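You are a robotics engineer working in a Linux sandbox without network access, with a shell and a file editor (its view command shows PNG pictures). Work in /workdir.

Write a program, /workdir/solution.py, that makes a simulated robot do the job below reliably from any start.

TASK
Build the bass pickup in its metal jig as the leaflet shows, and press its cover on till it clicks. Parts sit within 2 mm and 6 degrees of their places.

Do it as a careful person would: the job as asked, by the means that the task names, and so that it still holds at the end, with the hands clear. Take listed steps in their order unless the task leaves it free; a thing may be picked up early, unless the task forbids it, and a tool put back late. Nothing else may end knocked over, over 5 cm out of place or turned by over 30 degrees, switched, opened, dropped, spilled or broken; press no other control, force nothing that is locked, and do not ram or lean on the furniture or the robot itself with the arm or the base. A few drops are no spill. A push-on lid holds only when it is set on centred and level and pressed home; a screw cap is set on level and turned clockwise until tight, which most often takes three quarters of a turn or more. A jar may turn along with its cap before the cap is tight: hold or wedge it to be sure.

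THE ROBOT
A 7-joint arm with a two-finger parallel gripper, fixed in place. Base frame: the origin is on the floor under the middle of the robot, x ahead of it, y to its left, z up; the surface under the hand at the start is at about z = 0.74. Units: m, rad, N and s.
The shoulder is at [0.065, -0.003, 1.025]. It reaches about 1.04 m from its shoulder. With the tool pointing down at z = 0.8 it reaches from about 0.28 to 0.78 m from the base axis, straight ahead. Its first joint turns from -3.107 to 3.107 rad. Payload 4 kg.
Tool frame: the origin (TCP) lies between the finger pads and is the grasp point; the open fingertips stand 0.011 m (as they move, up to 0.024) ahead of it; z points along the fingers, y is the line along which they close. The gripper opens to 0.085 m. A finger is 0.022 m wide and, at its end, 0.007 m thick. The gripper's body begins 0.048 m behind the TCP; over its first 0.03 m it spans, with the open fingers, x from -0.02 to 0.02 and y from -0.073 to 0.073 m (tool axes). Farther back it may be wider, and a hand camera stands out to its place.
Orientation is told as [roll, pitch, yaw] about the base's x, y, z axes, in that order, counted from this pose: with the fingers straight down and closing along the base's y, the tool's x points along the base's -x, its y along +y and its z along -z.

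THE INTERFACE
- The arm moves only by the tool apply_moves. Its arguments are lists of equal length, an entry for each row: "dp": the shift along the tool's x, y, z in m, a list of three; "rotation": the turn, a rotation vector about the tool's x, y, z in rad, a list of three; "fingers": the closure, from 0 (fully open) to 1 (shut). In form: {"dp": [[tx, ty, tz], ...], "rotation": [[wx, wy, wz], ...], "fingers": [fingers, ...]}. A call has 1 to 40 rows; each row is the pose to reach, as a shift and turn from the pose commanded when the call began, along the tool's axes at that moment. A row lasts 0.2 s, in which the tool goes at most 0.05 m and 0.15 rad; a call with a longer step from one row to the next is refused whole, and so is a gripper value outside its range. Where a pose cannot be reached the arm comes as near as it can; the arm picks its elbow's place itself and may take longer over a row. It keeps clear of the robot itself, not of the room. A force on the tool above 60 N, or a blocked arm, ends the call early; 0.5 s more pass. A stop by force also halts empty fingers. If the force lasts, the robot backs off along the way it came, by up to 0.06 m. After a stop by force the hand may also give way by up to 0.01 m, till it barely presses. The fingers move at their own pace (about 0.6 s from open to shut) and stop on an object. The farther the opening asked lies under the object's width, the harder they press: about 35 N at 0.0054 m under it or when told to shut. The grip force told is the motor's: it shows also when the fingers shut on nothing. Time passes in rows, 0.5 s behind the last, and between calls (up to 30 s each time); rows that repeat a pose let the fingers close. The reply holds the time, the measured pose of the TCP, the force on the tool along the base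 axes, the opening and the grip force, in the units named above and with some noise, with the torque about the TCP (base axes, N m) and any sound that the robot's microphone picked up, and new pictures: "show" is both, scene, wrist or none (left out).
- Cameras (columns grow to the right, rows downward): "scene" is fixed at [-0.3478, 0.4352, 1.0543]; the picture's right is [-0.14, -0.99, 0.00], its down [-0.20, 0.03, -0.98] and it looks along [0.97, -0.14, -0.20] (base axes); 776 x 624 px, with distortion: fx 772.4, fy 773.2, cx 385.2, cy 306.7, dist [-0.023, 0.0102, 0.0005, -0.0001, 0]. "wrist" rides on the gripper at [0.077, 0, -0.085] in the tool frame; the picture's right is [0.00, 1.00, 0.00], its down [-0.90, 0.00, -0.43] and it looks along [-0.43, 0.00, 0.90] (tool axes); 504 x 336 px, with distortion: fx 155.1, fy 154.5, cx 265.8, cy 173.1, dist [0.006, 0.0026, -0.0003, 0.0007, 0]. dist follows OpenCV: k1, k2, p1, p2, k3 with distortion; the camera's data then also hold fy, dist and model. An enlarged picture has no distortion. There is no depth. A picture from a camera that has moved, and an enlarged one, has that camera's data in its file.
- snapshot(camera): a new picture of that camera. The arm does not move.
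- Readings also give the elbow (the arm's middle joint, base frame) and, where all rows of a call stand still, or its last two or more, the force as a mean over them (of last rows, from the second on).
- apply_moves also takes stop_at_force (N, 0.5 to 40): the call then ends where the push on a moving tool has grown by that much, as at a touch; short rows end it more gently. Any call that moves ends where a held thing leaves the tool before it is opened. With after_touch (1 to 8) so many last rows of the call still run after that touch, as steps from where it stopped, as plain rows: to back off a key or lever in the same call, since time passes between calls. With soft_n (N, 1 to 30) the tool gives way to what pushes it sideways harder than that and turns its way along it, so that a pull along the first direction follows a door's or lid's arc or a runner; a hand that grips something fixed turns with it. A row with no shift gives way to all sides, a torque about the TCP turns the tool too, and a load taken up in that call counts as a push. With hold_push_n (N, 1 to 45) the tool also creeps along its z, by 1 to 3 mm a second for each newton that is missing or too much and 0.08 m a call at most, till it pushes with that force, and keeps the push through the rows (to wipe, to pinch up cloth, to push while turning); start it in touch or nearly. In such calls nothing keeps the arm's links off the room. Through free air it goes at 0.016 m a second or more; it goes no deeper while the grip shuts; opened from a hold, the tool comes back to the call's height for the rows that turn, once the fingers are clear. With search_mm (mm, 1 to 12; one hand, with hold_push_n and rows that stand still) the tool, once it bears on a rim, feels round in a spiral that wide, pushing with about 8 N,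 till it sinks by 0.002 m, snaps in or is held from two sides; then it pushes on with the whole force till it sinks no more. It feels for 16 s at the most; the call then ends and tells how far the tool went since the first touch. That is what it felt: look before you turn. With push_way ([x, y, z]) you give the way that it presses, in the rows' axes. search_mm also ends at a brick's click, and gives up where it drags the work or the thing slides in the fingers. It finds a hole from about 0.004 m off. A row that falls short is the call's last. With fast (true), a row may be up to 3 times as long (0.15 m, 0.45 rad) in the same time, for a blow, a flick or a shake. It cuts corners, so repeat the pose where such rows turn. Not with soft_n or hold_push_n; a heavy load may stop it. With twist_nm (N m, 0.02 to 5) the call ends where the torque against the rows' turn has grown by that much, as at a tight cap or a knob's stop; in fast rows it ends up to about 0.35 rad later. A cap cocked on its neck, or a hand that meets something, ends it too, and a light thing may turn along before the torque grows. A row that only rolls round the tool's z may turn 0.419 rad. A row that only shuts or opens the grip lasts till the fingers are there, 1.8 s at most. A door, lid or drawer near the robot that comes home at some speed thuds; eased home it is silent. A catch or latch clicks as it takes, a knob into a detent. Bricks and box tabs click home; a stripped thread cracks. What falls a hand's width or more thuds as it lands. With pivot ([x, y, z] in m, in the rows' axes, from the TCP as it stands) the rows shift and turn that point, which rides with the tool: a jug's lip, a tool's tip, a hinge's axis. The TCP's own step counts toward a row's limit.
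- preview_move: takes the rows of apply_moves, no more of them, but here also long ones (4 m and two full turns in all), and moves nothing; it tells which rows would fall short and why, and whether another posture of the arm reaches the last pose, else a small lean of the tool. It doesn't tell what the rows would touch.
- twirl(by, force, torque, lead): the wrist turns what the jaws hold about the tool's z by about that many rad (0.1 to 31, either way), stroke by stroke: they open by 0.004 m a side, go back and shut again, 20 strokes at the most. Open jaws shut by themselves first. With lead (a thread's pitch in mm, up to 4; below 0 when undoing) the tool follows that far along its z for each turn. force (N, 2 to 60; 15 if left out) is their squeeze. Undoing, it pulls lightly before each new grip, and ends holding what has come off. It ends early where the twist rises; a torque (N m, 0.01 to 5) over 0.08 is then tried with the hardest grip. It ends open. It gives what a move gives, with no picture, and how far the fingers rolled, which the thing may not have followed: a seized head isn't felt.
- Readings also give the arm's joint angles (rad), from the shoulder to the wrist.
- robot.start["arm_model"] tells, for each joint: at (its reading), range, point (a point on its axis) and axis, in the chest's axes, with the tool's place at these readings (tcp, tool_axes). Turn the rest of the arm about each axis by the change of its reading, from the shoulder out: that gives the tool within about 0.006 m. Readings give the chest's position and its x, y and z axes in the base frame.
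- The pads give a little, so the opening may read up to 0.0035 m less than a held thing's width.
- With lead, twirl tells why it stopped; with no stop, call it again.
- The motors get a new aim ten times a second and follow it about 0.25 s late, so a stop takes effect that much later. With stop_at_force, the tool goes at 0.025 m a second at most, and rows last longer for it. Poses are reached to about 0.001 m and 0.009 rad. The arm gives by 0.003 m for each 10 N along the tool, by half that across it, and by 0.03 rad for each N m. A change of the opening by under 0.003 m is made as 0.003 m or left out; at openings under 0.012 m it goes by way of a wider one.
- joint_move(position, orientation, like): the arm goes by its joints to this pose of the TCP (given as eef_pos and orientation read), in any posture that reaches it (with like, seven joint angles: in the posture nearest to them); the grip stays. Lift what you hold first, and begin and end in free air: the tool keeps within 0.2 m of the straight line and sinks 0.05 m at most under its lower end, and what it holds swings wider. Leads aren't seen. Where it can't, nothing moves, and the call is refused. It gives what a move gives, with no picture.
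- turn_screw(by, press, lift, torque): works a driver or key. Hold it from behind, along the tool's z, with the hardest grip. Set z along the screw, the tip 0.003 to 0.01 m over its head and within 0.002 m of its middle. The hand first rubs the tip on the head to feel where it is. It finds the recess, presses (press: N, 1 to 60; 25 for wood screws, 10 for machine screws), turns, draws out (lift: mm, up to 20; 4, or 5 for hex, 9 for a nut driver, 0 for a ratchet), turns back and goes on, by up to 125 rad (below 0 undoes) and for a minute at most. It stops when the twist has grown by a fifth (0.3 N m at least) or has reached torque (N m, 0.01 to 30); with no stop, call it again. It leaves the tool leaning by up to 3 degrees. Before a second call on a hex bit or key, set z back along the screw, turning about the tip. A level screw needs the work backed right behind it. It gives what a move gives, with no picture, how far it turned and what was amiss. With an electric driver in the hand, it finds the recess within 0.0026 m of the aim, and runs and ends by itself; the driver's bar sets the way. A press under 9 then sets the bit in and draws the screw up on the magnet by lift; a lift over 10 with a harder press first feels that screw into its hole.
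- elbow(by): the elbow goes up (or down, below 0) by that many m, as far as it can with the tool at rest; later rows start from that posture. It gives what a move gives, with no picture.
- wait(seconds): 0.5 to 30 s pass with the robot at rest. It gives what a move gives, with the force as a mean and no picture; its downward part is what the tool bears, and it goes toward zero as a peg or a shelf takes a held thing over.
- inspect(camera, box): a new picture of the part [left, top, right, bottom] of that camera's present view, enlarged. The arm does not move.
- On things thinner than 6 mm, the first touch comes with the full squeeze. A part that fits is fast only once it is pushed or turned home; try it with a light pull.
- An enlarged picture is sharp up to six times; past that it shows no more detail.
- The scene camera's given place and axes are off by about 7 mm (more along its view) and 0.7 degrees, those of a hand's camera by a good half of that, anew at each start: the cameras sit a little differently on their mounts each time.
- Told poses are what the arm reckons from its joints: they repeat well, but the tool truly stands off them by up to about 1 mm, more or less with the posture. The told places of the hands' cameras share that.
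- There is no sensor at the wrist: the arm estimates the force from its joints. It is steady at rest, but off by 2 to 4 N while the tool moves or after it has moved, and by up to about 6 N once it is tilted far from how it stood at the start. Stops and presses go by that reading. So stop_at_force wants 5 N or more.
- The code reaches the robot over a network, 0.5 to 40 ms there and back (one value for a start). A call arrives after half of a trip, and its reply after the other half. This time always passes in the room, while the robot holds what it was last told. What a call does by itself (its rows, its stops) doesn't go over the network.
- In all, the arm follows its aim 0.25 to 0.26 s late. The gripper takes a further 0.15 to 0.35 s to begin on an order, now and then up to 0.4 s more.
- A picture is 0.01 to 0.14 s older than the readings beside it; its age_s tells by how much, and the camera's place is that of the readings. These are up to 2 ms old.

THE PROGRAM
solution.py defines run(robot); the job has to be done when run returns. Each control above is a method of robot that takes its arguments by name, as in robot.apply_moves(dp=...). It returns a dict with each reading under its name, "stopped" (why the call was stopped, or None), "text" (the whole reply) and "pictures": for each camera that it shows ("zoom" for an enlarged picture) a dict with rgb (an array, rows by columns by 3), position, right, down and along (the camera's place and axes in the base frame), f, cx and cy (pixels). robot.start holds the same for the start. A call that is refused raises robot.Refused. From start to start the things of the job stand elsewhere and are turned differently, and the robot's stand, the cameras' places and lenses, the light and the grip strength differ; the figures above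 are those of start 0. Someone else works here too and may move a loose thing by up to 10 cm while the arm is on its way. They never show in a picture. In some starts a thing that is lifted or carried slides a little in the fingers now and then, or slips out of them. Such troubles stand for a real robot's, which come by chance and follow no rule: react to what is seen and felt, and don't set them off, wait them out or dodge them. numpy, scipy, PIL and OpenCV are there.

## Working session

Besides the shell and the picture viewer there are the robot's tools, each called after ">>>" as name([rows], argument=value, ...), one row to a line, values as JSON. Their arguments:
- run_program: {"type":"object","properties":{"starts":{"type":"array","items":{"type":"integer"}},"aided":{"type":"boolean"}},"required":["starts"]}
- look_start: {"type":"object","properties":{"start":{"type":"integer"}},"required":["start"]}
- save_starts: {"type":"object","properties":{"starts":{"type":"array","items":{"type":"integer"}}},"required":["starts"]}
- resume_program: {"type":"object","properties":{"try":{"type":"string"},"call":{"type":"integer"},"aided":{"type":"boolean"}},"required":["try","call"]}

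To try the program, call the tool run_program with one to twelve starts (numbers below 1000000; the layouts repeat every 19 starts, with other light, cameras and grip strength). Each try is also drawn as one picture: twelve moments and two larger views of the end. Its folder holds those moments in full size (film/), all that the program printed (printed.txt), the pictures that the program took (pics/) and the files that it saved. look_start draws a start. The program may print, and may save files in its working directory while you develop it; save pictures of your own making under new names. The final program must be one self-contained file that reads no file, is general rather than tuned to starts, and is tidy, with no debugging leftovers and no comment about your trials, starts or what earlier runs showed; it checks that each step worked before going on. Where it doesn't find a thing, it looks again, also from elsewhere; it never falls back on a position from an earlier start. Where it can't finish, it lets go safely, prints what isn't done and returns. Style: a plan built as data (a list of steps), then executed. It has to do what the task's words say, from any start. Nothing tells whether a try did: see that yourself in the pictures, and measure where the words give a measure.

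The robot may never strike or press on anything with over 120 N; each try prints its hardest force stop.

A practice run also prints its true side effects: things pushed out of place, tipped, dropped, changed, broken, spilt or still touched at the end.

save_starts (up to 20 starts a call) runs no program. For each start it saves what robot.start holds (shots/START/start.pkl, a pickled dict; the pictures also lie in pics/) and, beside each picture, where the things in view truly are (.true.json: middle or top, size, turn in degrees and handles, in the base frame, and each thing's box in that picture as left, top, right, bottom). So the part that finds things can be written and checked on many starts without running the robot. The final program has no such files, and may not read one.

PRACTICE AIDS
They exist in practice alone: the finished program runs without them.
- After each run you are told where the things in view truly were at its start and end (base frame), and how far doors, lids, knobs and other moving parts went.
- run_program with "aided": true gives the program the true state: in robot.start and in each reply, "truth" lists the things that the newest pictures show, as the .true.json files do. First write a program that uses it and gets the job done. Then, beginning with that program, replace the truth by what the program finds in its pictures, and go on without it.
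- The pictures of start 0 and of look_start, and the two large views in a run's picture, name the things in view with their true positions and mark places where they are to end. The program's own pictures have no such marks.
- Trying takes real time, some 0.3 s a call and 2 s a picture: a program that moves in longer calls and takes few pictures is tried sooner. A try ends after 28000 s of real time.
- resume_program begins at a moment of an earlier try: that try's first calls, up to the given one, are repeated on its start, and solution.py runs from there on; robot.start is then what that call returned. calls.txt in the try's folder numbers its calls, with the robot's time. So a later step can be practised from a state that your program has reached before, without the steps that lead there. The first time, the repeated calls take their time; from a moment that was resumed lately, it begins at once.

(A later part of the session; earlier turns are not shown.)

```bash
cd /workdir && cat dev/src/g_job.py
```

```text
# ---------------------------------------------------------------- the job

RELEASE = 4 * MM
SEATED_WITHIN = 1.4 * MM
HELD_UP = 1.8 * MM


@dataclass
class Seat:
    """Where a part goes: its place on the part that guides it, and from how high above that it is guided."""
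    name: str
    shape: Shape
    guide: str
    place: tuple
    lead_in: float
    surround: float = 0.012     # how much of the guide its pictures must take in around it

    def on(self, guide_pose):
        return guide_pose @ frame(np.array(self.place) * MM)


class Builder:
    """Keeps track of what is where, and carries out the steps of the plan."""

    def __init__(self, robot):
        self.arm = Arm(robot)
        self.mat = self.room = None
        self.built = {}             # the jig and the parts in it, by name
        self.loose = []             # the things on the mat
        self.seat = None            # the seat that is being filled
        self.held = None            # the grasp of the part in the hand
        self.dropped = None         # a part that has just left the fingers, as it was then
        self.astray = []            # parts that are to be looked for, each where it may have come to rest
        self.failed = []            # tool poses from which a part could not be seen or taken
        self.searches = 0

    @property
    def jig(self):
        return self.built["the jig"]

    def standing(self, but=None):
        return [thing for thing in [*self.built.values(), *self.loose] if thing is not but]

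    def in_hand(self):
        return Thing(self.held.shape, self.arm.pose @ self.held.grip)

    # ------------------------------------------------------------ moving

    def mind_grip(self):
        if self.held and (self.arm.opening < self.held.width - 4 * MM or "left the tool" in str(self.arm.stopped)):
            self.dropped, self.held = self.in_hand(), None
            self.astray.append(self.dropped)
            raise Trouble(f"the {self.dropped.shape.name} left the fingers")

    def go(self, *stations, **options):
        """A move through free air."""
        for route in (stations, stations[-1:]):
            self.arm.move(*route, **options)
            self.mind_grip()
            miss = norm(self.arm.pose[:3, 3] - stations[-1][:3, 3])
            if self.arm.stopped or miss > 0.015:
                break
            if miss < 4 * MM:
                return
        raise Trouble(f"the arm fell short of its aim ({self.arm.stopped or 'it was not stopped'})")

    def lower_to(self, tool):
        """Goes slowly, and no farther than a light touch. Gives how far above its aim the tool has stayed."""
        self.arm.move(tool, stride=0.004, stop_at_force=10)
        self.mind_grip()
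        return self.arm.pose[2, 3] - tool[2, 3]

    def touch(self, place, doubt=2 * MM):
        """Presses lightly on a level face with the shut fingertips. Gives how much higher than expected it is."""
        tool = fingertips_on(place)
        self.arm.set_opening(0)
        self.lower_to(rise(-doubt) @ tool)
        self.arm.move(rise(-3 * MM) @ self.arm.pose, stride=0.002, in_touch=True)
        excess = self.arm.pose[2, 3] - tool[2, 3]
        dbg('touch', round(excess / MM, 2), self.arm.force)  #DBG
        self.go(rise(excess + 0.012) @ tool, stride=0.006)
        return excess

    def body(self):
        """Points on the hand and on what it holds, in the tool's frame."""
        if not self.held:
            return hand_points(self.arm.asked)
        return np.vstack([hand_points(self.held.width), carry(self.held.grip, self.held.shape.skin)])

    def lifted(self, tool):
        """The tool pose, raised till the hand and its load are over all that stands on the mat."""
        return rise(max(0.0, self.mat.z + CARRY_HEIGHT - carry(tool, self.body())[:, 2].min())) @ tool

    def lift(self):
        self.go(self.lifted(self.arm.aim), stride=0.01)

    def leeway(self, tools):
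        body = self.body()
        return min(self.room.leeway(tool, body) if reachable(tool) else -1.0 for tool in tools)

    def travel(self, goal, opening=None):
        """Goes to a tool pose, or above it, by the shortest of a few routes that keeps clear of the room.

        Given an opening, the fingers narrow to it as they leave, or widen to it once they are there."""
        opening = self.arm.asked if opening is None else opening
        self.arm.asked = min(self.arm.asked, opening)
        start, end = self.lifted(self.arm.aim), self.lifted(goal)
        hub = self.mat.at(0, 0.12)[:2, 3]
        ways = [[], [frame((*(hub - tool[:2, 3]), 0)) @ tool for tool in (start, end)],
                [within_reach(at_height(tool, self.mat.z + OVER_EVERYTHING)) for tool in (start, end)]]
        ways[2:2] = [ways[1][:1], ways[1][1:]]
        enough = min(0.02, self.leeway([start, end]) - 0.004)
        rated = [min(enough, self.leeway(path([start, *way, end], 0.02))) for way in ways]
        dbg('travel', np.round(rated, 3))  #DBG
        if max(rated) < min(0.0, enough):
            raise Trouble("there is no clear way for the hand")
        first = [start] if start[2, 3] > self.arm.aim[2, 3] + MM else []
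        self.go(*first, *ways[int(np.argmax(rated))], end)
        self.arm.keep_elbow_up()
        if opening > self.arm.asked:
            self.arm.set_opening(opening)

    # ------------------------------------------------------------ looking over the mat

    def station(self, x, y, yaw):
        return within_reach(self.mat.at(x, y, OVER_EVERYTHING) @ spin(yaw * DEG) @ FINGERS_DOWN)

    def tiles(self, rows):
        """Enlarged pictures of the mat, from left to right along some rows."""
        cross = np.array([[-0.19, 0, 0], [0.19, 0, 0], [0, -0.12, 0], [0, 0.12, 0]])
        return [self.arm.look(carry(self.mat.at(0.62 * side * self.mat.half_width, y), cross))
                for y in rows for side in (0, -1, 1)]

    def survey(self):
        """Finds the mat, the jig and the parts, calibrates the camera, and learns where the hand may go."""
        height = TABLE_ABOUT + OVER_EVERYTHING
        self.go(at_height(self.arm.aim, height))
        overviews = [self.arm.look()]
        for _ in range(2):
            x, y, _ = Mat(overviews, TABLE_ABOUT).middle
            over_middle = frame((x, y, height), (0, 0, np.arctan2(y, x) - np.pi))
            self.go(within_reach(over_middle @ frame((0.06, 0, 0)) @ FINGERS_DOWN))
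            overviews.append(self.arm.look())
        self.mat, tiles = Mat(overviews, TABLE_ABOUT), []
        side = self.mat.half_width
        for x, y, yaw, rows in ((0, 0, -90, [0.07]), (0.07 - side, 0.19, 0, []),
                                (0, 0.25, -90, [0.19, 0.33]), (side - 0.125, 0.19, -180, [])):
            self.go(self.station(x, y, yaw))
            overviews.append(self.arm.look())
            tiles += self.tiles(rows)
        self.mat = Mat(overviews, TABLE_ABOUT)
        self.built["the jig"] = find_jig(tiles[3:] + tiles[:3], self.mat)
        self.room = Room(self.mat, overviews, [self.jig])
        views = self.views_of_jig() + [tile for tile in tiles if in_view(tile, self.jig) > 0.6]
        plate = self.jig.pose @ rise(JIG_TOP * MM)
        self.travel(fingertips_on(plate), 0)
        excess = self.touch(plate, doubt=0.015)
        if abs(excess) > 0.015:
            raise Trouble("the jig is not where it was seen")
        self.jig.pose = rise(excess) @ self.jig.pose
        calibrate(self.arm, self.jig, views)
        self.mat = Mat(overviews, self.jig.pose[2, 3])
        for tile in tiles:
            self.notice(tile)
        self.room = Room(self.mat, overviews, self.standing())
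        dbg('survey', sv(self.jig.pose), [t.shape.name[:3] for t in self.loose], keep=self)  #DBG

    def views_of_jig(self):
        pictures = []
        for yaw, lean_x, lean_y in ((-180, 0, 0), (-180, 0, 20), (-180, 20, 0), (-90, 20, 0),
                                    (-90, 0, 0), (0, 20, 0), (0, 0, -20), (0, 0, 0)):
            lean = frame((0, 0, 0.02), (lean_x * DEG, lean_y * DEG, 0))
            tool = within_reach(self.jig.pose @ lean @ spin(yaw * DEG) @ frame((0.025, 0, 0.09)) @ FINGERS_DOWN)
            if self.leeway([tool]) > 0.01:
                self.travel(tool)
                pictures.append(self.arm.look(self.jig.corners(0.01)))
        return pictures

    def views_around(self, thing):
        """Pictures of a thing's place and its surroundings from three sides."""
        x, y, _ = carry(inv(self.mat.pose), thing.middle)
        side = self.mat.half_width - 0.12
        vantages = [self.mat.at(np.clip(x, -side, side), np.clip(y, 0, 0.25), 0.155),
                    self.mat.at(0.5 * x, np.clip(y, 0.08, 0.18), 0.2)]
        square = corners([(-1, -1, 0), (1, 1, 0)]) * (0.08 + thing.shape.kind.size[0] / 2)
        area, pictures = carry(self.mat.at(x, y, 0.015), square), []
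        for above, yaw in itertools.product(vantages, (0, -90, -180, -45, -135, 45, -225)):
            tool = within_reach(above @ spin(yaw * DEG) @ frame((0.02, 0, 0)) @ FINGERS_DOWN)
            if len(pictures) < 3 and self.leeway([tool]) > 0.01:
                self.travel(tool, FULL_OPENING)
                pictures.append(self.arm.look(area))
                _LOG['log'][-1].update(tag='around', things=[(t.shape.name, t.shape is not t.shape.kind, t.pose) for t in self.standing()])  #DBG
        if len(pictures) < 2:
            raise Trouble(f"the camera does not get round the {thing.shape.name}")
        return pictures

    def notice(self, picture, known=()):
        """Brings the list of loose things up to date with a picture. Gives those that it shows."""
        seen = []
        for thing in detect(picture, self.mat, [*self.built.values(), *known]):
            old = twin(thing, self.loose)
            if old and old.shape is not thing.shape:
                thing = confirm(picture, self.mat, old.shape, old.pose) or thing
            seen.append(thing)
        things = seen + [old for old in self.loose if not gone(picture, self.mat, old) and not twin(old, seen)]
        self.loose = [thing for thing in things if not piece_of(thing, things)]
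        return [thing for thing in seen if thing in self.loose]

    def search(self):
        """Looks the mat over again, from other places each time."""
        self.searches += 1
        shift = (0.06, -0.09, 0.0)[self.searches % 3]
        for y, rows in ((0.03, [0.07]), (0.22, [0.19, 0.33])):
            self.travel(self.station(shift, y, -90), FULL_OPENING)
            for tile in self.tiles(rows):
                self.notice(tile)

    # ------------------------------------------------------------ picking up and putting aside

    def grasp_for(self, thing, without=None, ceiling=np.inf):
        others = [other for other in self.standing(but=thing) if other is not without]
        poles = [other.pose[:3, 3] for other in others if other.shape is POLE]
        if thing.shape is BOBBIN and poles and thing.gap(poles) < MM:
            return None
        return best_grasp(thing, others, self.room, heading(self.jig.pose), self.failed, self.serves, ceiling)

    def push_for(self, thing):
        """A push that brings a thing to where it can be taken, or None. Poles would topple or roll."""
        others = self.standing(but=thing)
        for push in pushes(thing, others, self.room) if thing.shape.kind is not POLE else ():
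            moved = Thing(thing.shape, push.shift @ thing.pose)
            tried = any(np.allclose(push.tool, tool, atol=0.01) for tool in self.failed)
            if (self.mat.margin(moved.middle) > 0.05 and not tried
                    and best_grasp(moved, others, self.room, heading(self.jig.pose), [], self.serves, 15)):
                return push
        return None

    def serves(self, grasp):
        return grasp.shape is not self.seat.shape or self.release_height(grasp) is not None

    def choose(self, kind):
        """What to go for next: a grasp of a part of this kind, or else of one that hems it in, or else a push."""
        parts = [thing for thing in self.loose if thing.shape.kind is kind]
        for ceiling in (3, 8, np.inf):
            grasps = list(filter(None, (self.grasp_for(part, ceiling=ceiling) for part in parts)))
            if grasps:
                return min(grasps, key=lambda grasp: grasp.cost)
        in_the_way = (other for part in parts for other in self.loose if other is not part and other.shape.holds
                      and part.gap(skins([other])) < 0.03 and self.grasp_for(part, without=other))
        return next(filter(None, itertools.chain(map(self.grasp_for, in_the_way), map(self.push_for, parts))), None)

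    def fetch(self, kind):
        """Picks up what is chosen, after a fresh look at it and at what stands around it."""
        searched = False
        for _ in range(8):
            choice = self.choose(kind)
            if not choice:
                if searched:
                    break
                searched = True
                self.search()
                continue
            self.failed.append(choice.tool)
            self.travel(choice.tool, choice.opening)
            picture = self.arm.look(choice.thing.corners(0.04))
            thing = twin(choice.thing, self.notice(picture))
            dbg('look', choice.thing.shape.name, sv(choice.thing.pose), thing and sv(inv(choice.thing.pose) @ thing.pose)[:2])  #DBG
            if not thing:
                self.loose = [other for other in self.loose if other is not choice.thing]
                if gone(picture, self.mat, choice.thing):
                    continue
                return self.astray.append(choice.thing)
            self.failed.pop()
            if grasp := self.grasp_for(thing):
                return self.pick(grasp)
            if push := self.push_for(thing):
                self.slide(push)
        self.astray = [Thing(kind, thing.pose) for thing in self.standing() if thing.shape in (JIG, BLOCK, COVER)]
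        raise Trouble(f"no {kind.name} is where the hand can take it")

    def retrieve(self, lost):
        """Looks where a part went astray. If it has come to rest on something, it is picked up at once."""
        pictures = self.views_around(lost)
        self.loose = [thing for thing in self.loose
                      if thing.shape is BLOCK or not any(gone(picture, self.mat, thing) for picture in pictures)]
        part = find_perched(pictures, self.mat, lost.shape.kind, self.standing())
        dbg('retrieve', lost.shape.name, sv(lost.pose), part and sv(part.pose))  #DBG
        for picture in pictures:
            self.notice(picture, [part] if part else [])
        if part and sum(apart(tool, part.pose) < 0.015 for tool in self.failed) < 3:
            grasp = self.grasp_for(part)
            if grasp:
                self.astray.append(part)
                self.pick(grasp)
                self.astray.clear()

    def pick(self, grasp):
        dbg('pick', sv(grasp.grip), 'cost', round(grasp.cost, 1), 'open', round(grasp.opening / MM), 'slant', round(slant(grasp.tool) / DEG))  #DBG
        self.failed.append(grasp.tool)
        self.travel(grasp.tool, grasp.opening)
        self.go(grasp.thing.above(0.026) @ grasp.tool, stride=0.012)
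        if self.lower_to(grasp.tool) > 2 * MM:
            raise Trouble(f"the fingers met something over the {grasp.thing.shape.name}")
        grasp.grip = frame(to_vector(inv(self.arm.pose) @ grasp.tool)[:3] * [1, 0, 1]) @ grasp.grip
        self.arm.set_opening(0)
        dbg('shut', round(self.arm.opening / MM, 1), self.arm.force, sv(inv(grasp.tool) @ self.arm.pose))  #DBG
        if abs(self.arm.opening - grasp.width) > 3.5 * MM:
            self.arm.set_opening(grasp.opening)
            raise Trouble(f"the fingers did not close on the {grasp.thing.shape.name}")
        self.failed.pop()
        self.held = grasp
        self.loose = [thing for thing in self.loose if thing is not grasp.thing]
        self.lift()

    def slide(self, push):
        dbg('push', sv(inv(push.thing.pose) @ push.tool), sv(push.shift)[:2])  #DBG
        self.failed.append(push.tool)
        self.travel(push.tool, push.opening)
        if self.lower_to(push.tool) > 2 * MM:
            raise Trouble(f"the fingers met something beside the {push.thing.shape.name}")
        self.arm.move(push.shift @ push.tool, stride=0.004, stop_at_force=10)
        push.thing.pose = frame((*(self.arm.pose - push.tool)[:2, 3], 0)) @ push.thing.pose
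        self.go(frame(-4 * MM * push.shift[:3, 3] / norm(push.shift[:3, 3])) @ self.arm.pose, stride=0.004)
        self.lift()

    def measure_grip(self, picture):
        """Finds how the part now sits in the fingers."""
        pose, quality = fit_held(picture, self.in_hand())
        dbg('held', sv(inv(self.in_hand().pose) @ pose), round(quality, 2))  #DBG
        if quality < 0.3:
            raise Trouble(f"the {self.held.shape.name} cannot be made out in the fingers")
        self.held.grip = inv(picture.tool) @ pose

    def free_spot(self):
        """The nearest pose on the mat where the held part can be put down and, if possible, be taken in a good way."""
        around, shape, free = skins(self.standing()), self.held.shape, []
        spots = [self.mat.at(x, y) @ spin(yaw * DEG) for x in np.arange(-0.26, 0.27, 0.02)
                 for y in np.arange(0.05, 0.3, 0.02) for yaw in range(0, 360, 45)]
        for spot in sorted(spots, key=lambda spot: apart(spot, self.arm.pose) + 0.02 * self.turn_to(spot)):
            part, tool = Thing(shape, spot), spot @ inv(self.held.grip)
            if (reachable(tool, ROLL_LIMIT - 0.4) and part.gap(around) > 0.02
                    and hand_gap(hand_boxes(self.held.width + 8 * MM), tool, around) > 8 * MM
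                    and self.leeway([tool, self.lifted(tool)]) > 0.015):
                if (self.grasp_for(part, ceiling=3 if shape is shape.kind else NOT_RIGHTING)
                        and self.leeway(between(self.lifted(self.arm.aim), self.lifted(tool), 0.02)) > 0):
                    return spot
                free.append(spot)
        if not free:
            raise Trouble("there is no free spot on the mat")
        return free[0]

    def turn_to(self, spot):
        return abs(posture(spot @ inv(self.held.grip))[5] - posture(self.arm.aim)[5])

    def put_aside(self):
        """Puts the held part down on the mat, with the hand leaning against it as when it was taken."""
        if not self.held:
            return
        spot = self.free_spot()
        self.travel(spot @ inv(self.held.grip))
        self.go(rise(0.03) @ spot @ inv(self.held.grip), stride=0.012)
        self.lower_to(rise(-MM) @ spot @ inv(self.held.grip))
        dbg('aside', sv(spot), round((self.in_hand().pose[2, 3] - spot[2, 3]) / MM + 1, 1), self.arm.force)  #DBG
        self.loose.append(Thing(self.held.shape, spot))
        self.release(8 * MM)
        self.lift()

    def release(self, spare):
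        width, self.held = self.held.width, None
        self.arm.set_opening(width + spare)

    # ------------------------------------------------------------ setting parts in

    def register(self, picture, seat, part):
        """Finds the guiding part in a picture, and gives the seat's pose on it."""
        guide = self.built[seat.guide]
        blockers = [part] + [thing for thing in self.built.values() if thing is not guide]
        landmarks = guide.shape.edges
        if guide.shape is BASEPLATE:
            landmarks = np.vstack([landmarks, carry_edges(inv(guide.pose) @ self.jig.pose, JIG.edges)])
        guess = best_guess(picture, landmarks, shifted(guide.pose, 2.5 * MM, 0.5 * MM), 0.3 * MM, blockers)
        pose, quality = fit([picture], guide.shape.edges, guess, slack(0.7, 0.7, 0.1, 0, 0, 0.4), FINE, blockers)
        dbg('guide', sv(inv(guide.pose) @ pose), round(quality, 2))  #DBG
        return seat.on(pose if quality > 0.3 else guide.pose)

    def release_height(self, grasp):
        """How near its seat the fingers can bring a part in this grasp; None if that is not well within its guide."""
        tool = self.seat.on(self.built[self.seat.guide].pose) @ inv(grasp.grip)
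        boxes = np.vstack([hand_boxes(grasp.width), hand_boxes(grasp.width + RELEASE)])
        around = skins(self.built.values())
        if grasp.square and slant(tool) < 14 * DEG and self.leeway([tool, rise(0.03) @ tool]) > 0:
            for height in np.arange(0, (self.seat.lead_in - 1.9) * MM, 0.5 * MM):
                if hand_gap(boxes, rise(height) @ tool, around) > 0.35 * MM:
                    return height
        return None

    def line_up(self, seat):
        """Brings the held part to just above its guide, as the pictures show both. Gives the seat's pose."""
        goal = seat.on(self.built[seat.guide].pose)
        self.travel(goal @ inv(self.held.grip))
        for look in range(4):
            mouth = Thing(seat.shape, rise(seat.lead_in * MM - seat.shape.size[2] / 2) @ goal)
            picture = self.arm.look(np.vstack([self.in_hand().corners(0.004), mouth.corners(seat.surround)]))
            self.measure_grip(picture)
            goal = self.register(picture, seat, self.in_hand())
            dbg('off', sv(inv(goal) @ self.in_hand().pose))  #DBG
            if look and apart(goal, self.in_hand().pose) < 1.2 * MM:
                break
            self.go(rise((seat.lead_in + 2.5) * MM) @ goal @ inv(self.held.grip), stride=0.008)
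        return goal

    def centre(self, seat):
        """Shares out the play that the held part has between the jig's rails."""
        for _ in range(3):
            picture = self.arm.look(self.in_hand().corners(seat.surround))
            self.measure_grip(picture)
            miss = (self.register(picture, seat, self.in_hand()) - self.in_hand().pose)[:2, 3]
            dbg('centre', sv(inv(self.jig.pose) @ frame((*miss, 0)) @ self.jig.pose)[:2], self.arm.force)  #DBG
            if not 0.3 * MM < norm(miss) < 2 * MM:
                break
            self.arm.move(frame((*miss, 0)) @ self.arm.aim, in_touch=True)
            self.mind_grip()

    def insert(self, seat):
        goal = self.line_up(seat)
        height, tool = self.release_height(self.held), goal @ inv(self.held.grip)
        if height is None:
            raise Trouble(f"{seat.name} has shifted too far in the fingers")
        for level in sorted({max(height, (seat.lead_in - 3.5) * MM), height}, reverse=True):
            short = self.lower_to(rise(level) @ tool)
            dbg('lower', round(level / MM, 1), 'short', round(short / MM, 1), sv(inv(goal) @ self.in_hand().pose)[:2], self.arm.force, self.arm.stopped)  #DBG
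            if short > HELD_UP:
                self.arm.feel_for_hole()
                self.mind_grip()
                dbg('felt', sv(inv(goal) @ self.in_hand().pose), self.arm.force, self.arm.stopped)  #DBG
                break
        if self.arm.pose[2, 3] - tool[2, 3] > height + HELD_UP or apart(self.arm.pose, tool) > 4 * MM:
            raise Trouble(f"{seat.name} does not go in")
        if self.built[seat.guide] is self.jig:
            self.centre(seat)
        self.dropped = Thing(seat.shape, goal)
        self.release(RELEASE)
        self.go(rise(seat.shape.size[2] + 0.004) @ self.arm.aim, stride=0.008)

    def check_seated(self, seat):
        """Gives the part as it sits, if the picture and a touch agree that it is in its seat."""
        part = Thing(seat.shape, seat.on(self.built[seat.guide].pose))
        self.dropped, self.astray = None, [part]
        picture = self.arm.look(part.corners(seat.surround))
        goal = self.register(picture, seat, part)
        if seat.shape is POLE:
            pose, quality = pole_fit(picture, goal, slack(0.3, 0.3, 1, 0, 0, 0), [self.built[seat.guide]])
            pose = frame(pose[:3, 3] - goal[:3, 3]) @ goal
        else:
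            pose, quality = fit([picture], seat.shape.edges, goal, slack(1, 1, 2, 3, 2, 2), COARSE[1:])
        off = to_vector(inv(goal) @ pose)
        dbg('seated', sv(inv(goal) @ pose), round(quality, 2))  #DBG
        in_place = norm(off[:2]) < 1.8 * MM and abs(off[2]) < 2.2 * MM and norm(off[3:]) < 2.2 * DEG
        if seat.shape is not POLE and not (quality > 0.3 and in_place):
            raise Trouble(f"{seat.name} is not seen in its seat")
        if seat.shape not in (BASEPLATE, COVER) and abs(self.touch(goal @ rise(seat.shape.size[2]))) > SEATED_WITHIN:
            raise Trouble(f"{seat.name} is not felt in its seat")
        self.astray.clear()
        return Thing(seat.shape, part.pose @ frame((*off[:2], 0), (0, 0, off[5])))

    def get_good_grip(self, seat):
        """Gets a part for the seat into the hand, by way of the mat if the first grasp does not serve."""
        for _ in range(8):
            if self.held and self.held.shape is seat.shape and self.serves(self.held):
                return
            self.put_aside()
            if self.astray:
                self.retrieve(self.astray.pop())
            else:
                self.fetch(seat.shape)
        raise Trouble(f"the hand gets no good grip on {seat.name}")

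    def set_in(self, seat):
        self.seat, goal = seat, seat.on(self.built[seat.guide].pose)
        if not (self.dropped and apart(self.dropped.pose, goal) < 4 * MM):
            self.dropped = None
            self.get_good_grip(seat)
            self.insert(seat)
        self.built[seat.name] = self.check_seated(seat)

    def press_home(self, seat):
        """Presses on the middle of the cover, harder and harder, till it clicks."""
        if seat.name not in self.built:
            self.set_in(seat)
        tool = fingertips_on(self.built[seat.name].top)
        self.arm.set_opening(0)
        self.lower_to(rise(3 * MM) @ tool)
        self.arm.heard.clear()
        idle, give = self.arm.force, np.zeros(3)
        for depth in np.arange(0, 0.04, 2 * MM):
            push = self.arm.force - idle
            if self.arm.heard or self.arm.stopped or push[2] > 32:
                break
            give[:2] += 0.3 * MM * push[:2] * (norm(push[:2]) > 1.5)    # so that the cover is not dragged sideways
            self.arm.move(frame(give - [0, 0, depth]) @ tool, stride=MM, in_touch=True)
            dbg('press', round(depth / MM), sv(inv(tool) @ self.arm.pose)[:3], self.arm.force - idle, self.arm.heard)  #DBG
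        self.arm.move(rise(MM) @ self.arm.pose, stride=0.004, in_touch=True)
        self.go(rise(0.02) @ tool, stride=0.008)
        if not any("snap" in sound or "click" in sound for sound in self.arm.heard):
            self.astray = [self.built.pop(seat.name)]
            raise Trouble("the cover has not clicked")

    def withdraw(self):
        self.travel(self.station(0, 0.1, -90), FULL_OPENING)

    def recover(self):
        """Gets the hand back into free air after a trouble."""
        if self.room:
            self.lift()

    def let_go(self):
        """Leaves the work with an empty hand."""
        if self.room:
            self.put_aside()
            self.withdraw()


# ---------------------------------------------------------------- the plan

@dataclass
class Step:
    says: str
    action: object
    arguments: tuple = ()
    tries: int = 8


def make_plan():
    """The leaflet's steps. Each bobbin's poles go in from right to left, so that none hides the next hole."""
    seats = [Seat("the baseplate", BASEPLATE, "the jig", (0, 0, JIG_TOP + 0.6), 4.5),
             Seat("the ferrite bar", BAR, "the baseplate", (0, 0, 2), 4, surround=0.024),
             Seat("the rear bobbin", BOBBIN, "the baseplate", (0, ROW, 10), 12),
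             Seat("the front bobbin", BOBBIN, "the baseplate", (0, -ROW, 10), 12)]
    seats += [Seat(f"pole {number} of {bobbin.name}", POLE, bobbin.name, (x, 0, -7.5), 19.5)
              for bobbin in seats[2:] for number, x in enumerate(reversed(COLUMNS), 1)]
    cover = Seat("the cover", COVER, "the jig", (0, 0, JIG_TOP + 4.6), 20)
    return ([Step("find the jig and the parts", Builder.survey, tries=3)]
            + [Step(f"set in {seat.name}", Builder.set_in, (seat,)) for seat in seats + [cover]]
            + [Step("press the cover till it clicks", Builder.press_home, (cover,)),
               Step("take the hand away", Builder.withdraw)])


def carry_out(step, builder, troubles):
    for attempt in range(step.tries):
        try:
            if attempt:
                builder.recover()
            step.action(builder, *step.arguments)
            return True
        except troubles as trouble:
            print(f"Trying to {step.says}: {trouble}.")
    return False


def run(robot):
    builder, plan, troubles = Builder(robot), make_plan(), (Trouble, robot.Refused)
    for index, step in enumerate(plan):
        dbg('=====', step.says)  #DBG
        if not carry_out(step, builder, troubles):
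            carry_out(Step("let go safely", Builder.let_go, tries=3), builder, troubles)
            print("Not done: " + "; ".join(left.says for left in plan[index:]) + ".")
            return
    print("The pickup is built and its cover has clicked.")
```

```bash
cd /workdir && cat dev/src/a_geometry.py dev/src/b_picture.py
```

```text
"""Builds a bass pickup in its jig, in the leaflet's order, and presses the cover on till it clicks.

The wrist camera surveys the mat and is calibrated on the jig. Parts are found by fitting their edges
to its pictures. Each one is picked up, measured in the fingers, lined up with what is already in the
jig, set in under a force limit and checked before the next one. Lengths are in metres, except for the
drawings of the parts and of the hand, which are in millimetres.
"""
import functools
import itertools
from dataclasses import dataclass

import cv2
import numpy as np
from numpy.linalg import inv, norm
from scipy import ndimage
from scipy.spatial.transform import Rotation

MM = 1e-3
DEG = np.pi / 180
SIDES = (1, -1)


class Trouble(Exception):
    """Something did not go as it should."""


# ---------------------------------------------------------------- poses and boxes

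def frame(xyz=(0, 0, 0), turn=(0, 0, 0)):
    """The pose at xyz, turned by a rotation vector."""
    pose = np.eye(4)
    pose[:3, :3] = cv2.Rodrigues(np.array(turn, float))[0]
    pose[:3, 3] = xyz
    return pose


def spin(yaw):
    return frame(turn=(0, 0, yaw))


def rise(height):
    return frame((0, 0, height))


def to_pose(vector):
    return frame(vector[:3], vector[3:6])


def to_vector(pose):
    return np.r_[pose[:3, 3], Rotation.from_matrix(pose[:3, :3]).as_rotvec()]


def carry(pose, points):
    return np.asarray(points) @ pose[:3, :3].T + pose[:3, 3]


def carry_edges(pose, edges):
    return np.c_[carry(pose, edges[:, :3]), edges[:, 3:] @ pose[:3, :3].T]


def wrap(angle):
    return (angle + np.pi) % (2 * np.pi) - np.pi


def heading(pose):
    return np.arctan2(pose[1, 0], pose[0, 0])


def slant(pose):
    """The angle between a pose's z axis and the vertical."""
    return np.arccos(min(1.0, abs(pose[2, 2])))


def apart(a, b):
    """The horizontal distance between two poses."""
    return norm(a[:2, 3] - b[:2, 3])


def box(x, y, z):
    """A box as its lowest and highest corner, from three spans in mm."""
    return np.sort(np.array([x, y, z], float), axis=1).T * MM


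def corners(bounds):
    return np.array(list(itertools.product(*np.transpose(bounds))))


def skin(boxes, spacing):
    """Points all over the faces of some boxes."""
    points = []
    for low, high in boxes:
        ticks = [np.linspace(a, b, int((b - a) / spacing) + 2) for a, b in zip(low, high)]
        grid = np.stack(np.meshgrid(*ticks), -1).reshape(-1, 3)
        points.append(grid[(np.isclose(grid, low) | np.isclose(grid, high)).any(1)])
    return np.vstack(points)


def box_distance(boxes, points):
    """The least distance from some points to some boxes; below zero where one is inside."""
    beyond = np.maximum(boxes[:, None, 0] - points, points - boxes[:, None, 1])
    return (norm(np.maximum(beyond, 0), axis=2) + np.minimum(beyond.max(2), 0)).min(initial=1.0)


def screened(boxes, eye, points):
    """For each point, whether one of the boxes stands between it and the eye."""
    rays = points - eye + 1e-12
    cuts = (boxes[:, :, None] - eye) / rays
    enter, leave = cuts.min(1).max(2), cuts.max(1).min(2)
    return ((enter < leave) & (enter > 0) & (enter < 0.995)).any(0)


def least_squares(residuals, size, rounds=2):
    """Gauss-Newton from zero; residuals(x) gives the residuals and their weights."""
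    x = np.zeros(size)
    for _ in range(rounds):
        error, weight = residuals(x)
        slope = np.array([residuals(x + 1e-6 * axis)[0] - error for axis in np.eye(size)]).T / 1e-6
        x = x - np.linalg.solve(slope.T @ (slope * weight[:, None]), slope.T @ (weight * error))
    return x


# ---------------------------------------------------------------- drawings of the parts
# A part's origin is the middle of its foot and its x axis runs along it. An edge is a row of
# points, each with the edge's direction there.

def line(a, b, count):
    a, b = np.array(a, float), np.array(b, float)
    along = (np.arange(count)[:, None] + 0.5) / count
    return np.c_[(a + along * (b - a)) * MM, np.tile((b - a) / norm(b - a), (count, 1))]


def arc(x, y, z, radius, count, start=0, end=360):
    angle = (start + (np.arange(count) + 0.5) / count * (end - start)) * DEG
    cos, sin = np.cos(angle), np.sin(angle)
    return np.c_[np.c_[x + radius * cos, y + radius * sin, z + 0 * cos] * MM, -sin, cos, 0 * cos]


def rectangle(x, y, z, half_x, half_y, count_x, count_y, corner=0.7):
    a, b = half_x - corner, half_y - corner
    return np.vstack([line((x + s * a, y + s * half_y, z), (x - s * a, y + s * half_y, z), count_x) for s in SIDES]
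                     + [line((x + s * half_x, y - s * b, z), (x + s * half_x, y + s * b, z), count_y) for s in SIDES])


class Hold:
    """A way to pinch a part: two faces this far apart, this long and spanning some heights, and how high
    the fingertips best stand on them. The faces may lie off the part's middle, and across it."""

    def __init__(self, width, length, heights, tips, middle=(0, 0), turn=0):
        self.width, self.slide = width * MM, max(length / 2 - 11, 8) * MM
        self.pose = frame(np.r_[middle, tips] * MM, (0, 0, turn * DEG))
        faces = [box((-length / 2, length / 2), (y, y), np.subtract(heights, tips)) for y in (-width / 2, width / 2)]
        self.faces = np.array([np.unique(skin([face], 1.5 * MM), axis=0) for face in faces])


class Shape:
    """A kind of thing: its size, its edges (the outline first), the boxes that make it up, and its holds.

    Gleams are streaks of light that help to find it, but not to measure it.
    A part that has fallen over is a shape of its own. It names the upright kind, and the pose within
    itself that has to be set flat on the mat for it to be upright again."""

    def __init__(self, name, size, edges, boxes=None, holds=(), gleams=(), kind=None, righting=None):
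        edges = list(edges)
        self.name, self.holds, self.kind, self.righting = name, holds, kind or self, righting
        self.size = np.array(size) * MM
        self.outline, self.edges, self.pattern = edges[0], np.vstack(edges), np.vstack([*edges, *gleams])
        self.bounds = box((-size[0] / 2, size[0] / 2), (-size[1] / 2, size[1] / 2), (0, size[2]))
        self.boxes = np.array(boxes or [self.bounds])
        self.skin = skin(self.boxes, 4 * MM)


COLUMNS = (-28.5, -9.5, 9.5, 28.5)
ROW = 11.1
JIG_TOP = 17.9
RAIL_TOP = 23.0


def jig_edges():
    yield rectangle(0, 0, 16.8, 69.71, 44.81, 30, 20, 3)
    for i, j in itertools.product(SIDES, SIDES):
        yield arc(i * 60.89, j * 35.94, 18.8, 3.99, 12)
        yield line((i * 17.24, j * 26.4, RAIL_TOP), (i * 17.24, j * 29.8, RAIL_TOP), 3)
        for x, y in ((45.55, 25.44), (51.03, 30.79)):
            yield line((i * x, 0, RAIL_TOP), (i * x, j * (y - 1), RAIL_TOP), 8)
            yield line((i * 18.2, j * y, RAIL_TOP), (i * (x - 1), j * y, RAIL_TOP), 10)


def baseplate_edges():
    yield rectangle(0, 0, 2, 45, 24.75, 20, 12, 8)
    for s in SIDES:
        yield rectangle(0, s * 19.64, 10, 35, 2.28, 16, 2)
        yield rectangle(s * 32.07, 0, 5.9, 1.47, 4.98, 2, 8)
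        for x in (-19, 0, 19):
            yield rectangle(x, s * 7.74, 5.9, 2.96, 1.78, 5, 2)


def bobbin_edges():
    yield np.vstack([line((s * 31.2, s * 10.7, 12), (-s * 31.2, s * 10.7, 12), 24) for s in SIDES]
                    + [arc(s * 31.2, 0, 12, 10.7, 16, -90 * s, 180 - 90 * s) for s in SIDES])
    for x, radius, count in [(38, 1.8, 8), (-38, 1.8, 8)] + [(x, 4.91, 20) for x in COLUMNS]:
        yield arc(x, 0, 12, radius, count)


JIG = Shape("jig", (140, 90, RAIL_TOP), jig_edges(),
            [box((-70, 70), (-45, 45), (0, 16.8)), box((-68, 68), (-43, 43), (16, JIG_TOP))]
            + [box((i * 45.6, i * 51), (-30.8, 30.8), (JIG_TOP, RAIL_TOP)) for i in SIDES]
            + [box((i * 17.3, i * 51), (j * 25.5, j * 30.8), (JIG_TOP, RAIL_TOP)) for i in SIDES for j in SIDES])
BLOCK = Shape("pole block", (150, 73, 16),
              [rectangle(0, 0, 16, 75.1, 36.4, 40, 20, 2)]
              + [arc(2 * x, s * 19, 16, 5, 12) for x in COLUMNS for s in SIDES])
BASEPLATE = Shape("baseplate", (90, 49.5, 22), baseplate_edges(),
                  [box((-44, 44), (-24.5, 24.5), (0, 2)), box((-33.5, 33.5), (-9.5, 9.5), (2, 5.9))]
                  + [box((-35, 35), (s * 17.4, s * 21.9), (2, 10)) for s in SIDES]
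                  + [box((i * 36.5, i * 39.5), (j * 9.6, j * 12.6), (2, 22)) for i in SIDES for j in SIDES],
                  [Hold(43.8, 70, (2, 10), 4)] + [Hold(4.5, 70, (2, 10), 6.5, (0, s * 19.64)) for s in SIDES]
                  + [Hold(25.2, 1, (2, 22), 11.5, (s * 38, 0)) for s in SIDES])
BAR = Shape("ferrite bar", (59.3, 10.7, 8), [rectangle(0, 0, 8, 29.62, 5.36, 30, 10)],
            holds=[Hold(10.7, 59.3, (0, 8), 3), Hold(59.3, 3, (0, 7.5), 2, turn=90)])
BOBBIN = Shape("bobbin", (83.8, 21.4, 12), bobbin_edges(),
               [box((-34, 34), (-10.7, 10.7), (0, 12)), box((-41.9, 41.9), (-6, 6), (0, 12))],
               [Hold(21.4, 62.4, (0, 12), 6)])
POLE = Shape("pole piece", (9.5, 9.5, 22), [arc(0, 0, 21.5, 4.3, 24)], holds=[Hold(9.5, 0, (0, 21), 12)])
COVER = Shape("cover", (89.7, 49.4, 22),
              [rectangle(0, 0, 22, 44.85, 24.7, 24, 12, 8)]
              + [arc(x, s * ROW, 22, 5.28, 16) for x in COLUMNS for s in SIDES],
              [box((-44.85, 44.85), (-18, 18), (0, 22)), box((-38, 38), (-24.7, 24.7), (0, 22))],
              [Hold(49.4, 72, (0, 22), 10)])
BAR_ON_SIDE = Shape("ferrite bar", (59.3, 8, 10.7), [rectangle(0, 0, 10.7, 29.62, 4, 30, 8)],
                    holds=[Hold(59.3, 2, (0, 10), 3, turn=90), Hold(8, 59.3, (0, 10.7), 4)],
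                    kind=BAR, righting=frame((0, -4 * MM, 0), (-60 * DEG, 0, 0)) @ frame((0, -5 * MM, 0)))
LYING_POLE = Shape("pole piece", (22, 9.5, 9.5), [rectangle(0, 0, 7, 10.7, 3.6, 16, 8)],
                   holds=[Hold(9.5, 20, (4.75, 4.75), 0.5), Hold(22, 2, (1, 8), 2, turn=90)],
                   gleams=[line((-9, y, 7.5), (9, y, 7.5), 10) for y in (-1.8, 0, 1.8)],
                   kind=POLE, righting=frame((-11 * MM, 0, 4.75 * MM), (0, 90 * DEG, 0)))

# A pole seen from close by, from its -x side. Over the mat it mirrors the green, and only its top stands out.
POLE_TOP = np.vstack([arc(0, 0, 21.03, 4.8, 24, 90, 270), arc(0, 0, 22, 3.83, 14, -55, 55)])
POLE_IN_HAND = np.vstack([arc(0, 0, 22, 3.83, 40), arc(0, 0, 21.03, 4.8, 14, 100, 260),
                          arc(0, 0, 0.3, 4.75, 14, 125, 235)])


@dataclass(eq=False)
class Thing:
    shape: Shape
    pose: np.ndarray

    def corners(self, margin=0.0):
        return carry(self.pose, corners(self.shape.bounds + [[-margin, -margin, 0], [margin, margin, 0]]))

    def gap(self, points):
        return box_distance(self.shape.boxes, carry(inv(self.pose), points))

    def above(self, height):
        """The shift by some height along the thing's own z axis."""
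        return frame(height * self.pose[:3, 2])

    @property
    def top(self):
        return self.pose @ rise(self.shape.size[2])

    @property
    def middle(self):
        return carry(self.pose, (0, 0, 2 * MM))


def skins(things):
    return np.vstack([carry(thing.pose, thing.shape.skin) for thing in things])


# ---------------------------------------------------------------- drawing of the hand

FULL_OPENING = 0.085
FINGERS_DOWN = np.diag([-1.0, 1.0, -1.0, 1.0])


def tip_reach(opening):
    """How far the fingertips stand ahead of the TCP; they swing forward as they shut."""
    return np.sqrt(0.0575 ** 2 - (opening / 2 - 0.0055) ** 2) - 0.033


def fingertips_on(place):
    """The tool pose at which the shut fingertips just touch a place from above."""
    return place @ rise(tip_reach(0)) @ FINGERS_DOWN


def finger_boxes(opening):
    """Both fingers in steps, from the fingertips back to the knuckles."""
    pad, tip = opening / 2 / MM, tip_reach(opening) / MM
    knuckle = 63 + pad / 4
    steps = ((11, pad + 7, tip - 6, tip), (11, pad + 13, tip - 38, tip - 6), (20, pad + 31, tip - 62, tip - 38),
             (20, (pad + 33 + knuckle) / 2, tip - 78, tip - 62), (20, knuckle, -110, tip - 78))
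    return np.array([box((-x, x), (s * pad, s * y), z) for x, y, *z in steps for s in SIDES])


@functools.lru_cache(256)
def hand_boxes(opening):
    """The fingers, the palm, the wrist and the camera."""
    return np.vstack([finger_boxes(opening),
                      [box((-20, 20), (-40, 40), (-110, -48)), box((-38, 38), (-38, 38), (-110, -68)),
                       box((-46, 46), (-46, 46), (-300, -110)),
                       box((-58, 100), (-17, 17), (-115, -72)), box((0, 80), (-46, 46), (-160, -135))]])


@functools.cache
def hand_skin(opening_cm):
    return skin(hand_boxes(opening_cm / 100), 0.014)


def hand_points(opening):
    return hand_skin(round(opening * 100 + 0.3))


def hand_gap(boxes, tool, points):
    """The least distance from the hand's boxes to some points."""
    near = carry(inv(tool), points)
    by_fingers = (abs(near) < [0.026, 0.09, 0.06]).all(1) & (near[:, 2] < 0.032)
    return box_distance(boxes, near[by_fingers | (near[:, 2] < -0.06)])

# ---------------------------------------------------------------- pictures

def told_pose(shot):
    """The camera's pose that comes with a picture."""
    axes = np.transpose([shot["right"], shot["down"], shot["along"]])
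    return frame(shot["position"], Rotation.from_matrix(axes).as_rotvec())


def slopes(image):
    return [cv2.Scharr(image, -1, dx, 1 - dx, scale=1 / 32) for dx in (1, 0)]


def edge_field(tones, blur):
    """The direction of the edge at each pixel, as a complex number whose angle is doubled so that signs drop out."""
    gx, gy = slopes(tones)
    field = ((gy - 1j * gx) ** 2).sum(2)
    return ndimage.gaussian_filter(field / (abs(field) + 0.25 ** 2), blur)


def disc(radius):
    size = 2 * int(round(radius)) + 1
    return cv2.getStructuringElement(cv2.MORPH_ELLIPSE, (size, size))


class Picture:
    """A picture from the wrist camera, with the pose and opening that the hand had."""

    def __init__(self, shot, arm):
        self.arm, self.tool, self.opening = arm, arm.pose, arm.opening
        self.rgb, self.f = shot["rgb"], shot["f"]
        self.centre = np.array([shot["cx"], shot["cy"]]) - 0.5
        self.size = np.array(self.rgb.shape[1::-1])
        r, g, b = cv2.split(cv2.GaussianBlur(np.sqrt(self.rgb.astype(np.float32) + 4), (0, 0), 0.8))
        self.tones = cv2.merge([(r + g + b) / 3, 1.5 * (g - r), g - b])
        self.slopes = slopes(self.tones)
        self.tint = cv2.GaussianBlur(np.where(g > 0.99 * b, 2 * np.log(g / r), 0), (0, 0), 0.7)

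    @property
    def camera(self):
        return self.tool @ self.arm.mount

    def pixels(self, seen):
        """The pixels of points given in the camera's frame."""
        return self.centre + self.f * seen[..., :2] / np.maximum(seen[..., 2:], 1e-4)

    def project(self, points):
        return self.pixels(carry(inv(self.camera), points))

    def on_plane(self, pixels, z):
        """The points at height z that lie under some pixels."""
        camera = self.camera
        rays = np.c_[(pixels - self.centre) / self.f, np.ones(len(pixels))] @ camera[:3, :3].T
        return camera[:3, 3] + rays * (camera[2, 3] - z) / np.maximum(-rays[:, 2:], 0.2)

    def sample(self, mask, points):
        """A mask's values at the pixels of some points; False outside the picture."""
        pixels = np.rint(np.clip(self.project(points), -1, self.size)).astype(int) + 1
        return np.pad(mask, 1)[pixels[..., 1], pixels[..., 0]]

    def silhouettes(self, things, margin):
        mask = np.zeros(self.rgb.shape[:2], np.uint8)
        for thing in things:
            points = thing.corners(margin)
            if carry(inv(self.camera), points)[:, 2].min() > 0.02:
                cv2.fillConvexPoly(mask, cv2.convexHull(np.rint(self.project(points)).astype(np.int32)), 1)
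        return mask > 0

    def pixel_size(self, pose):
        return carry(inv(self.camera), pose[:3, 3])[2] / self.f

    def shows(self, points, blockers=()):
        """For each point, whether it is in the picture and not behind the hand or one of the blockers."""
        pixels, eye = self.project(points), self.camera[:3, 3]
        shown = ((pixels > 3) & (pixels < self.size - 4)).all(1)
        hand = hand_boxes(self.opening) + [[-MM / 2], [MM / 2]]
        solids = [(self.tool, hand[hand[:, 1, 0] < 0.04])] + [(t.pose, t.shape.boxes) for t in blockers]
        for pose, boxes in solids:
            back = inv(pose)
            shown &= ~screened(boxes, carry(back, eye), carry(back, points))
        return shown

    def match(self, seen_from, edges, scale):
        """Looks across each edge point for the picture's edge, within about scale metres.

        Gives the pixels found, the edges' normals, and how clear each edge is (0 to 1)."""
        seen = carry(seen_from, edges[:, :3])
        pixels = self.pixels(seen)
        along = self.pixels(carry(seen_from, edges[:, :3] + 1e-4 * edges[:, 3:])) - pixels
        along /= norm(along, axis=1, keepdims=True) + 1e-12
        normal = along[:, ::-1] * [1, -1]
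        spread = np.clip(scale * self.f / np.median(seen[:, 2]), 0.7, 20)
        steps = np.arange(-np.ceil(2.5 * spread), np.ceil(2.5 * spread) + 0.1, 0.5)
        probes = (pixels[:, None] + steps[:, None] * normal[:, None]).astype(np.float32)
        gx, gy = (cv2.remap(slope, probes, None, cv2.INTER_LINEAR) for slope in self.slopes)
        across, lengthwise = (norm(gx * way[:, :1, None] + gy * way[:, 1:, None], axis=2) for way in (normal, along))
        left, middle, right = across[:, :-2], across[:, 1:-1], across[:, 2:]
        peak = (middle >= left) & (middle > right) & (middle > 2 * lengthwise[:, 1:-1])
        clear = peak * middle ** 2 / (middle ** 2 + 0.15 ** 2)
        best = np.arange(len(edges)), (clear * np.exp(-0.5 * (steps[1:-1] / spread) ** 2)).argmax(1)
        bend = np.maximum(2 * middle[best] - left[best] - right[best], 1e-6)
        shift = steps[1:-1][best[1]] + np.clip(0.25 * (right[best] - left[best]) / bend, -0.5, 0.5)
        return pixels + shift[:, None] * normal, normal, clear[best]

    def misfit(self, seen_from, edges, matched, scale):
        """How far, in metres, each edge point lies from its match, and the weight that it deserves."""
        pixels, normal, clear = matched
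        seen = carry(seen_from, edges[:, :3])
        pixel = abs(seen[:, 2].mean()) / self.f
        error = ((self.pixels(seen) - pixels) * normal).sum(1) * pixel
        return error, clear / (1 + (error / (0.6 * max(scale, 0.7 * pixel))) ** 2)

    def agreement(self, pose, edges, scale=0.25 * MM):
        """How well each edge point of a thing at this pose is borne out (0 to 1)."""
        seen_from = inv(self.camera) @ pose
        tolerance = max(2 * scale, 1.2 * seen_from[2, 3] / self.f)
        return self.misfit(seen_from, edges, self.match(seen_from, edges, scale), tolerance)[1]

    def new_edges(self, known):
        """The picture's edge field without the edges of some known things, and with a blank border."""
        field, drawn = edge_field(self.tones, 1.5), np.zeros((*self.size[::-1], 2), np.float32)
        for thing in known:
            edges = thing.shape.edges
            edges = edges[self.shows(carry(thing.pose, edges[:, :3]), [other for other in known if other is not thing])]
            tips = (self.project(carry(thing.pose, edges[:, :3] + s * 1.5 * MM * edges[:, 3:])) for s in SIDES)
            for a, b in zip(*tips):
                angle = 2 * np.arctan2(*(b - a)[::-1])
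                cv2.line(drawn, np.rint(a).astype(int), np.rint(b).astype(int), (np.cos(angle), np.sin(angle)), 4)
        return np.pad(field * (1 - np.clip((field / (abs(field) + 1e-9) * (drawn @ [1, -1j])).real, 0, 1)), 1)

    def support(self, field, poses, edges):
        """For many poses at once, roughly how well a thing's edges are borne out."""
        seen_from = inv(self.camera) @ poses
        here, ahead = (self.pixels(points @ seen_from[:, :3, :3].transpose(0, 2, 1) + seen_from[:, None, :3, 3])
                       for points in (edges[:, :3], edges[:, :3] + MM * edges[:, 3:]))
        ways = ((ahead - here) @ [1, 1j]) ** 2
        pixels = np.rint(np.clip(here, -1, self.size)).astype(int) + 1
        return (field[pixels[..., 1], pixels[..., 0]] * ways.conj() / (abs(ways) + 1e-9)).real.mean(1)


EDGE_NOISE = 0.4 * MM
FINE = (0.6 * MM, 0.4 * MM, 0.25 * MM, 0.2 * MM)
COARSE = (2 * MM, 1.4 * MM, 0.9 * MM) + FINE


def slack(x, y, z, roll, pitch, yaw):
    """How far a pose may be from its guess, along and about its own axes, in mm and degrees."""
    return np.array([x * MM, y * MM, z * MM, roll * DEG, pitch * DEG, yaw * DEG]) + 1e-6


def fit(pictures, edges, guess, leeway, scales=FINE, blockers=()):
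    """Moves a guessed pose till the edges lie on the pictures'. Gives it, and the share that do."""
    views = [(p, edges[p.shows(carry(guess, edges[:, :3]), blockers)]) for p in pictures]
    views = [(p, inv(p.camera) @ guess, shown) for p, shown in views if len(shown) >= 8]
    if not views:
        return guess, 0.0
    moved = np.zeros(6)
    for scale in scales:
        matches = [p.match(seen_from @ to_pose(moved), shown, scale) for p, seen_from, shown in views]

        def residuals(x):
            step = to_pose(moved + x)
            errors, weights = zip(*(p.misfit(seen_from @ step, shown, matched, scale)
                                    for (p, seen_from, shown), matched in zip(views, matches)))
            return (np.r_[np.concatenate(errors) / EDGE_NOISE, (moved + x) / leeway],
                    np.r_[np.concatenate(weights), np.ones(6)])

        moved = moved + least_squares(residuals, 6)
    pose = guess @ to_pose(moved)
    return pose, np.concatenate([p.agreement(pose, shown) for p, _, shown in views]).mean()


def best_guess(picture, edges, guesses, scale, blockers=()):
    """Of some poses, the one whose edges lie best on the picture's."""
    shown = edges[picture.shows(carry(guesses[len(guesses) // 2], edges[:, :3]), blockers)]
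    shown = shown[::len(shown) // 100 + 1]
    if len(shown) < 8:
        return guesses[len(guesses) // 2]
    return max(guesses, key=lambda pose: picture.agreement(pose, shown, scale).sum())


def shifted(pose, span, step, height_span=0.0):
    """The poses on a grid around one, along its own axes."""
    ticks = np.arange(-span, span + 1e-9, step)
    heights = np.arange(-height_span, height_span + 1e-9, 2 * step)
    return [pose @ frame(xyz) for xyz in itertools.product(ticks, ticks, heights)]
```

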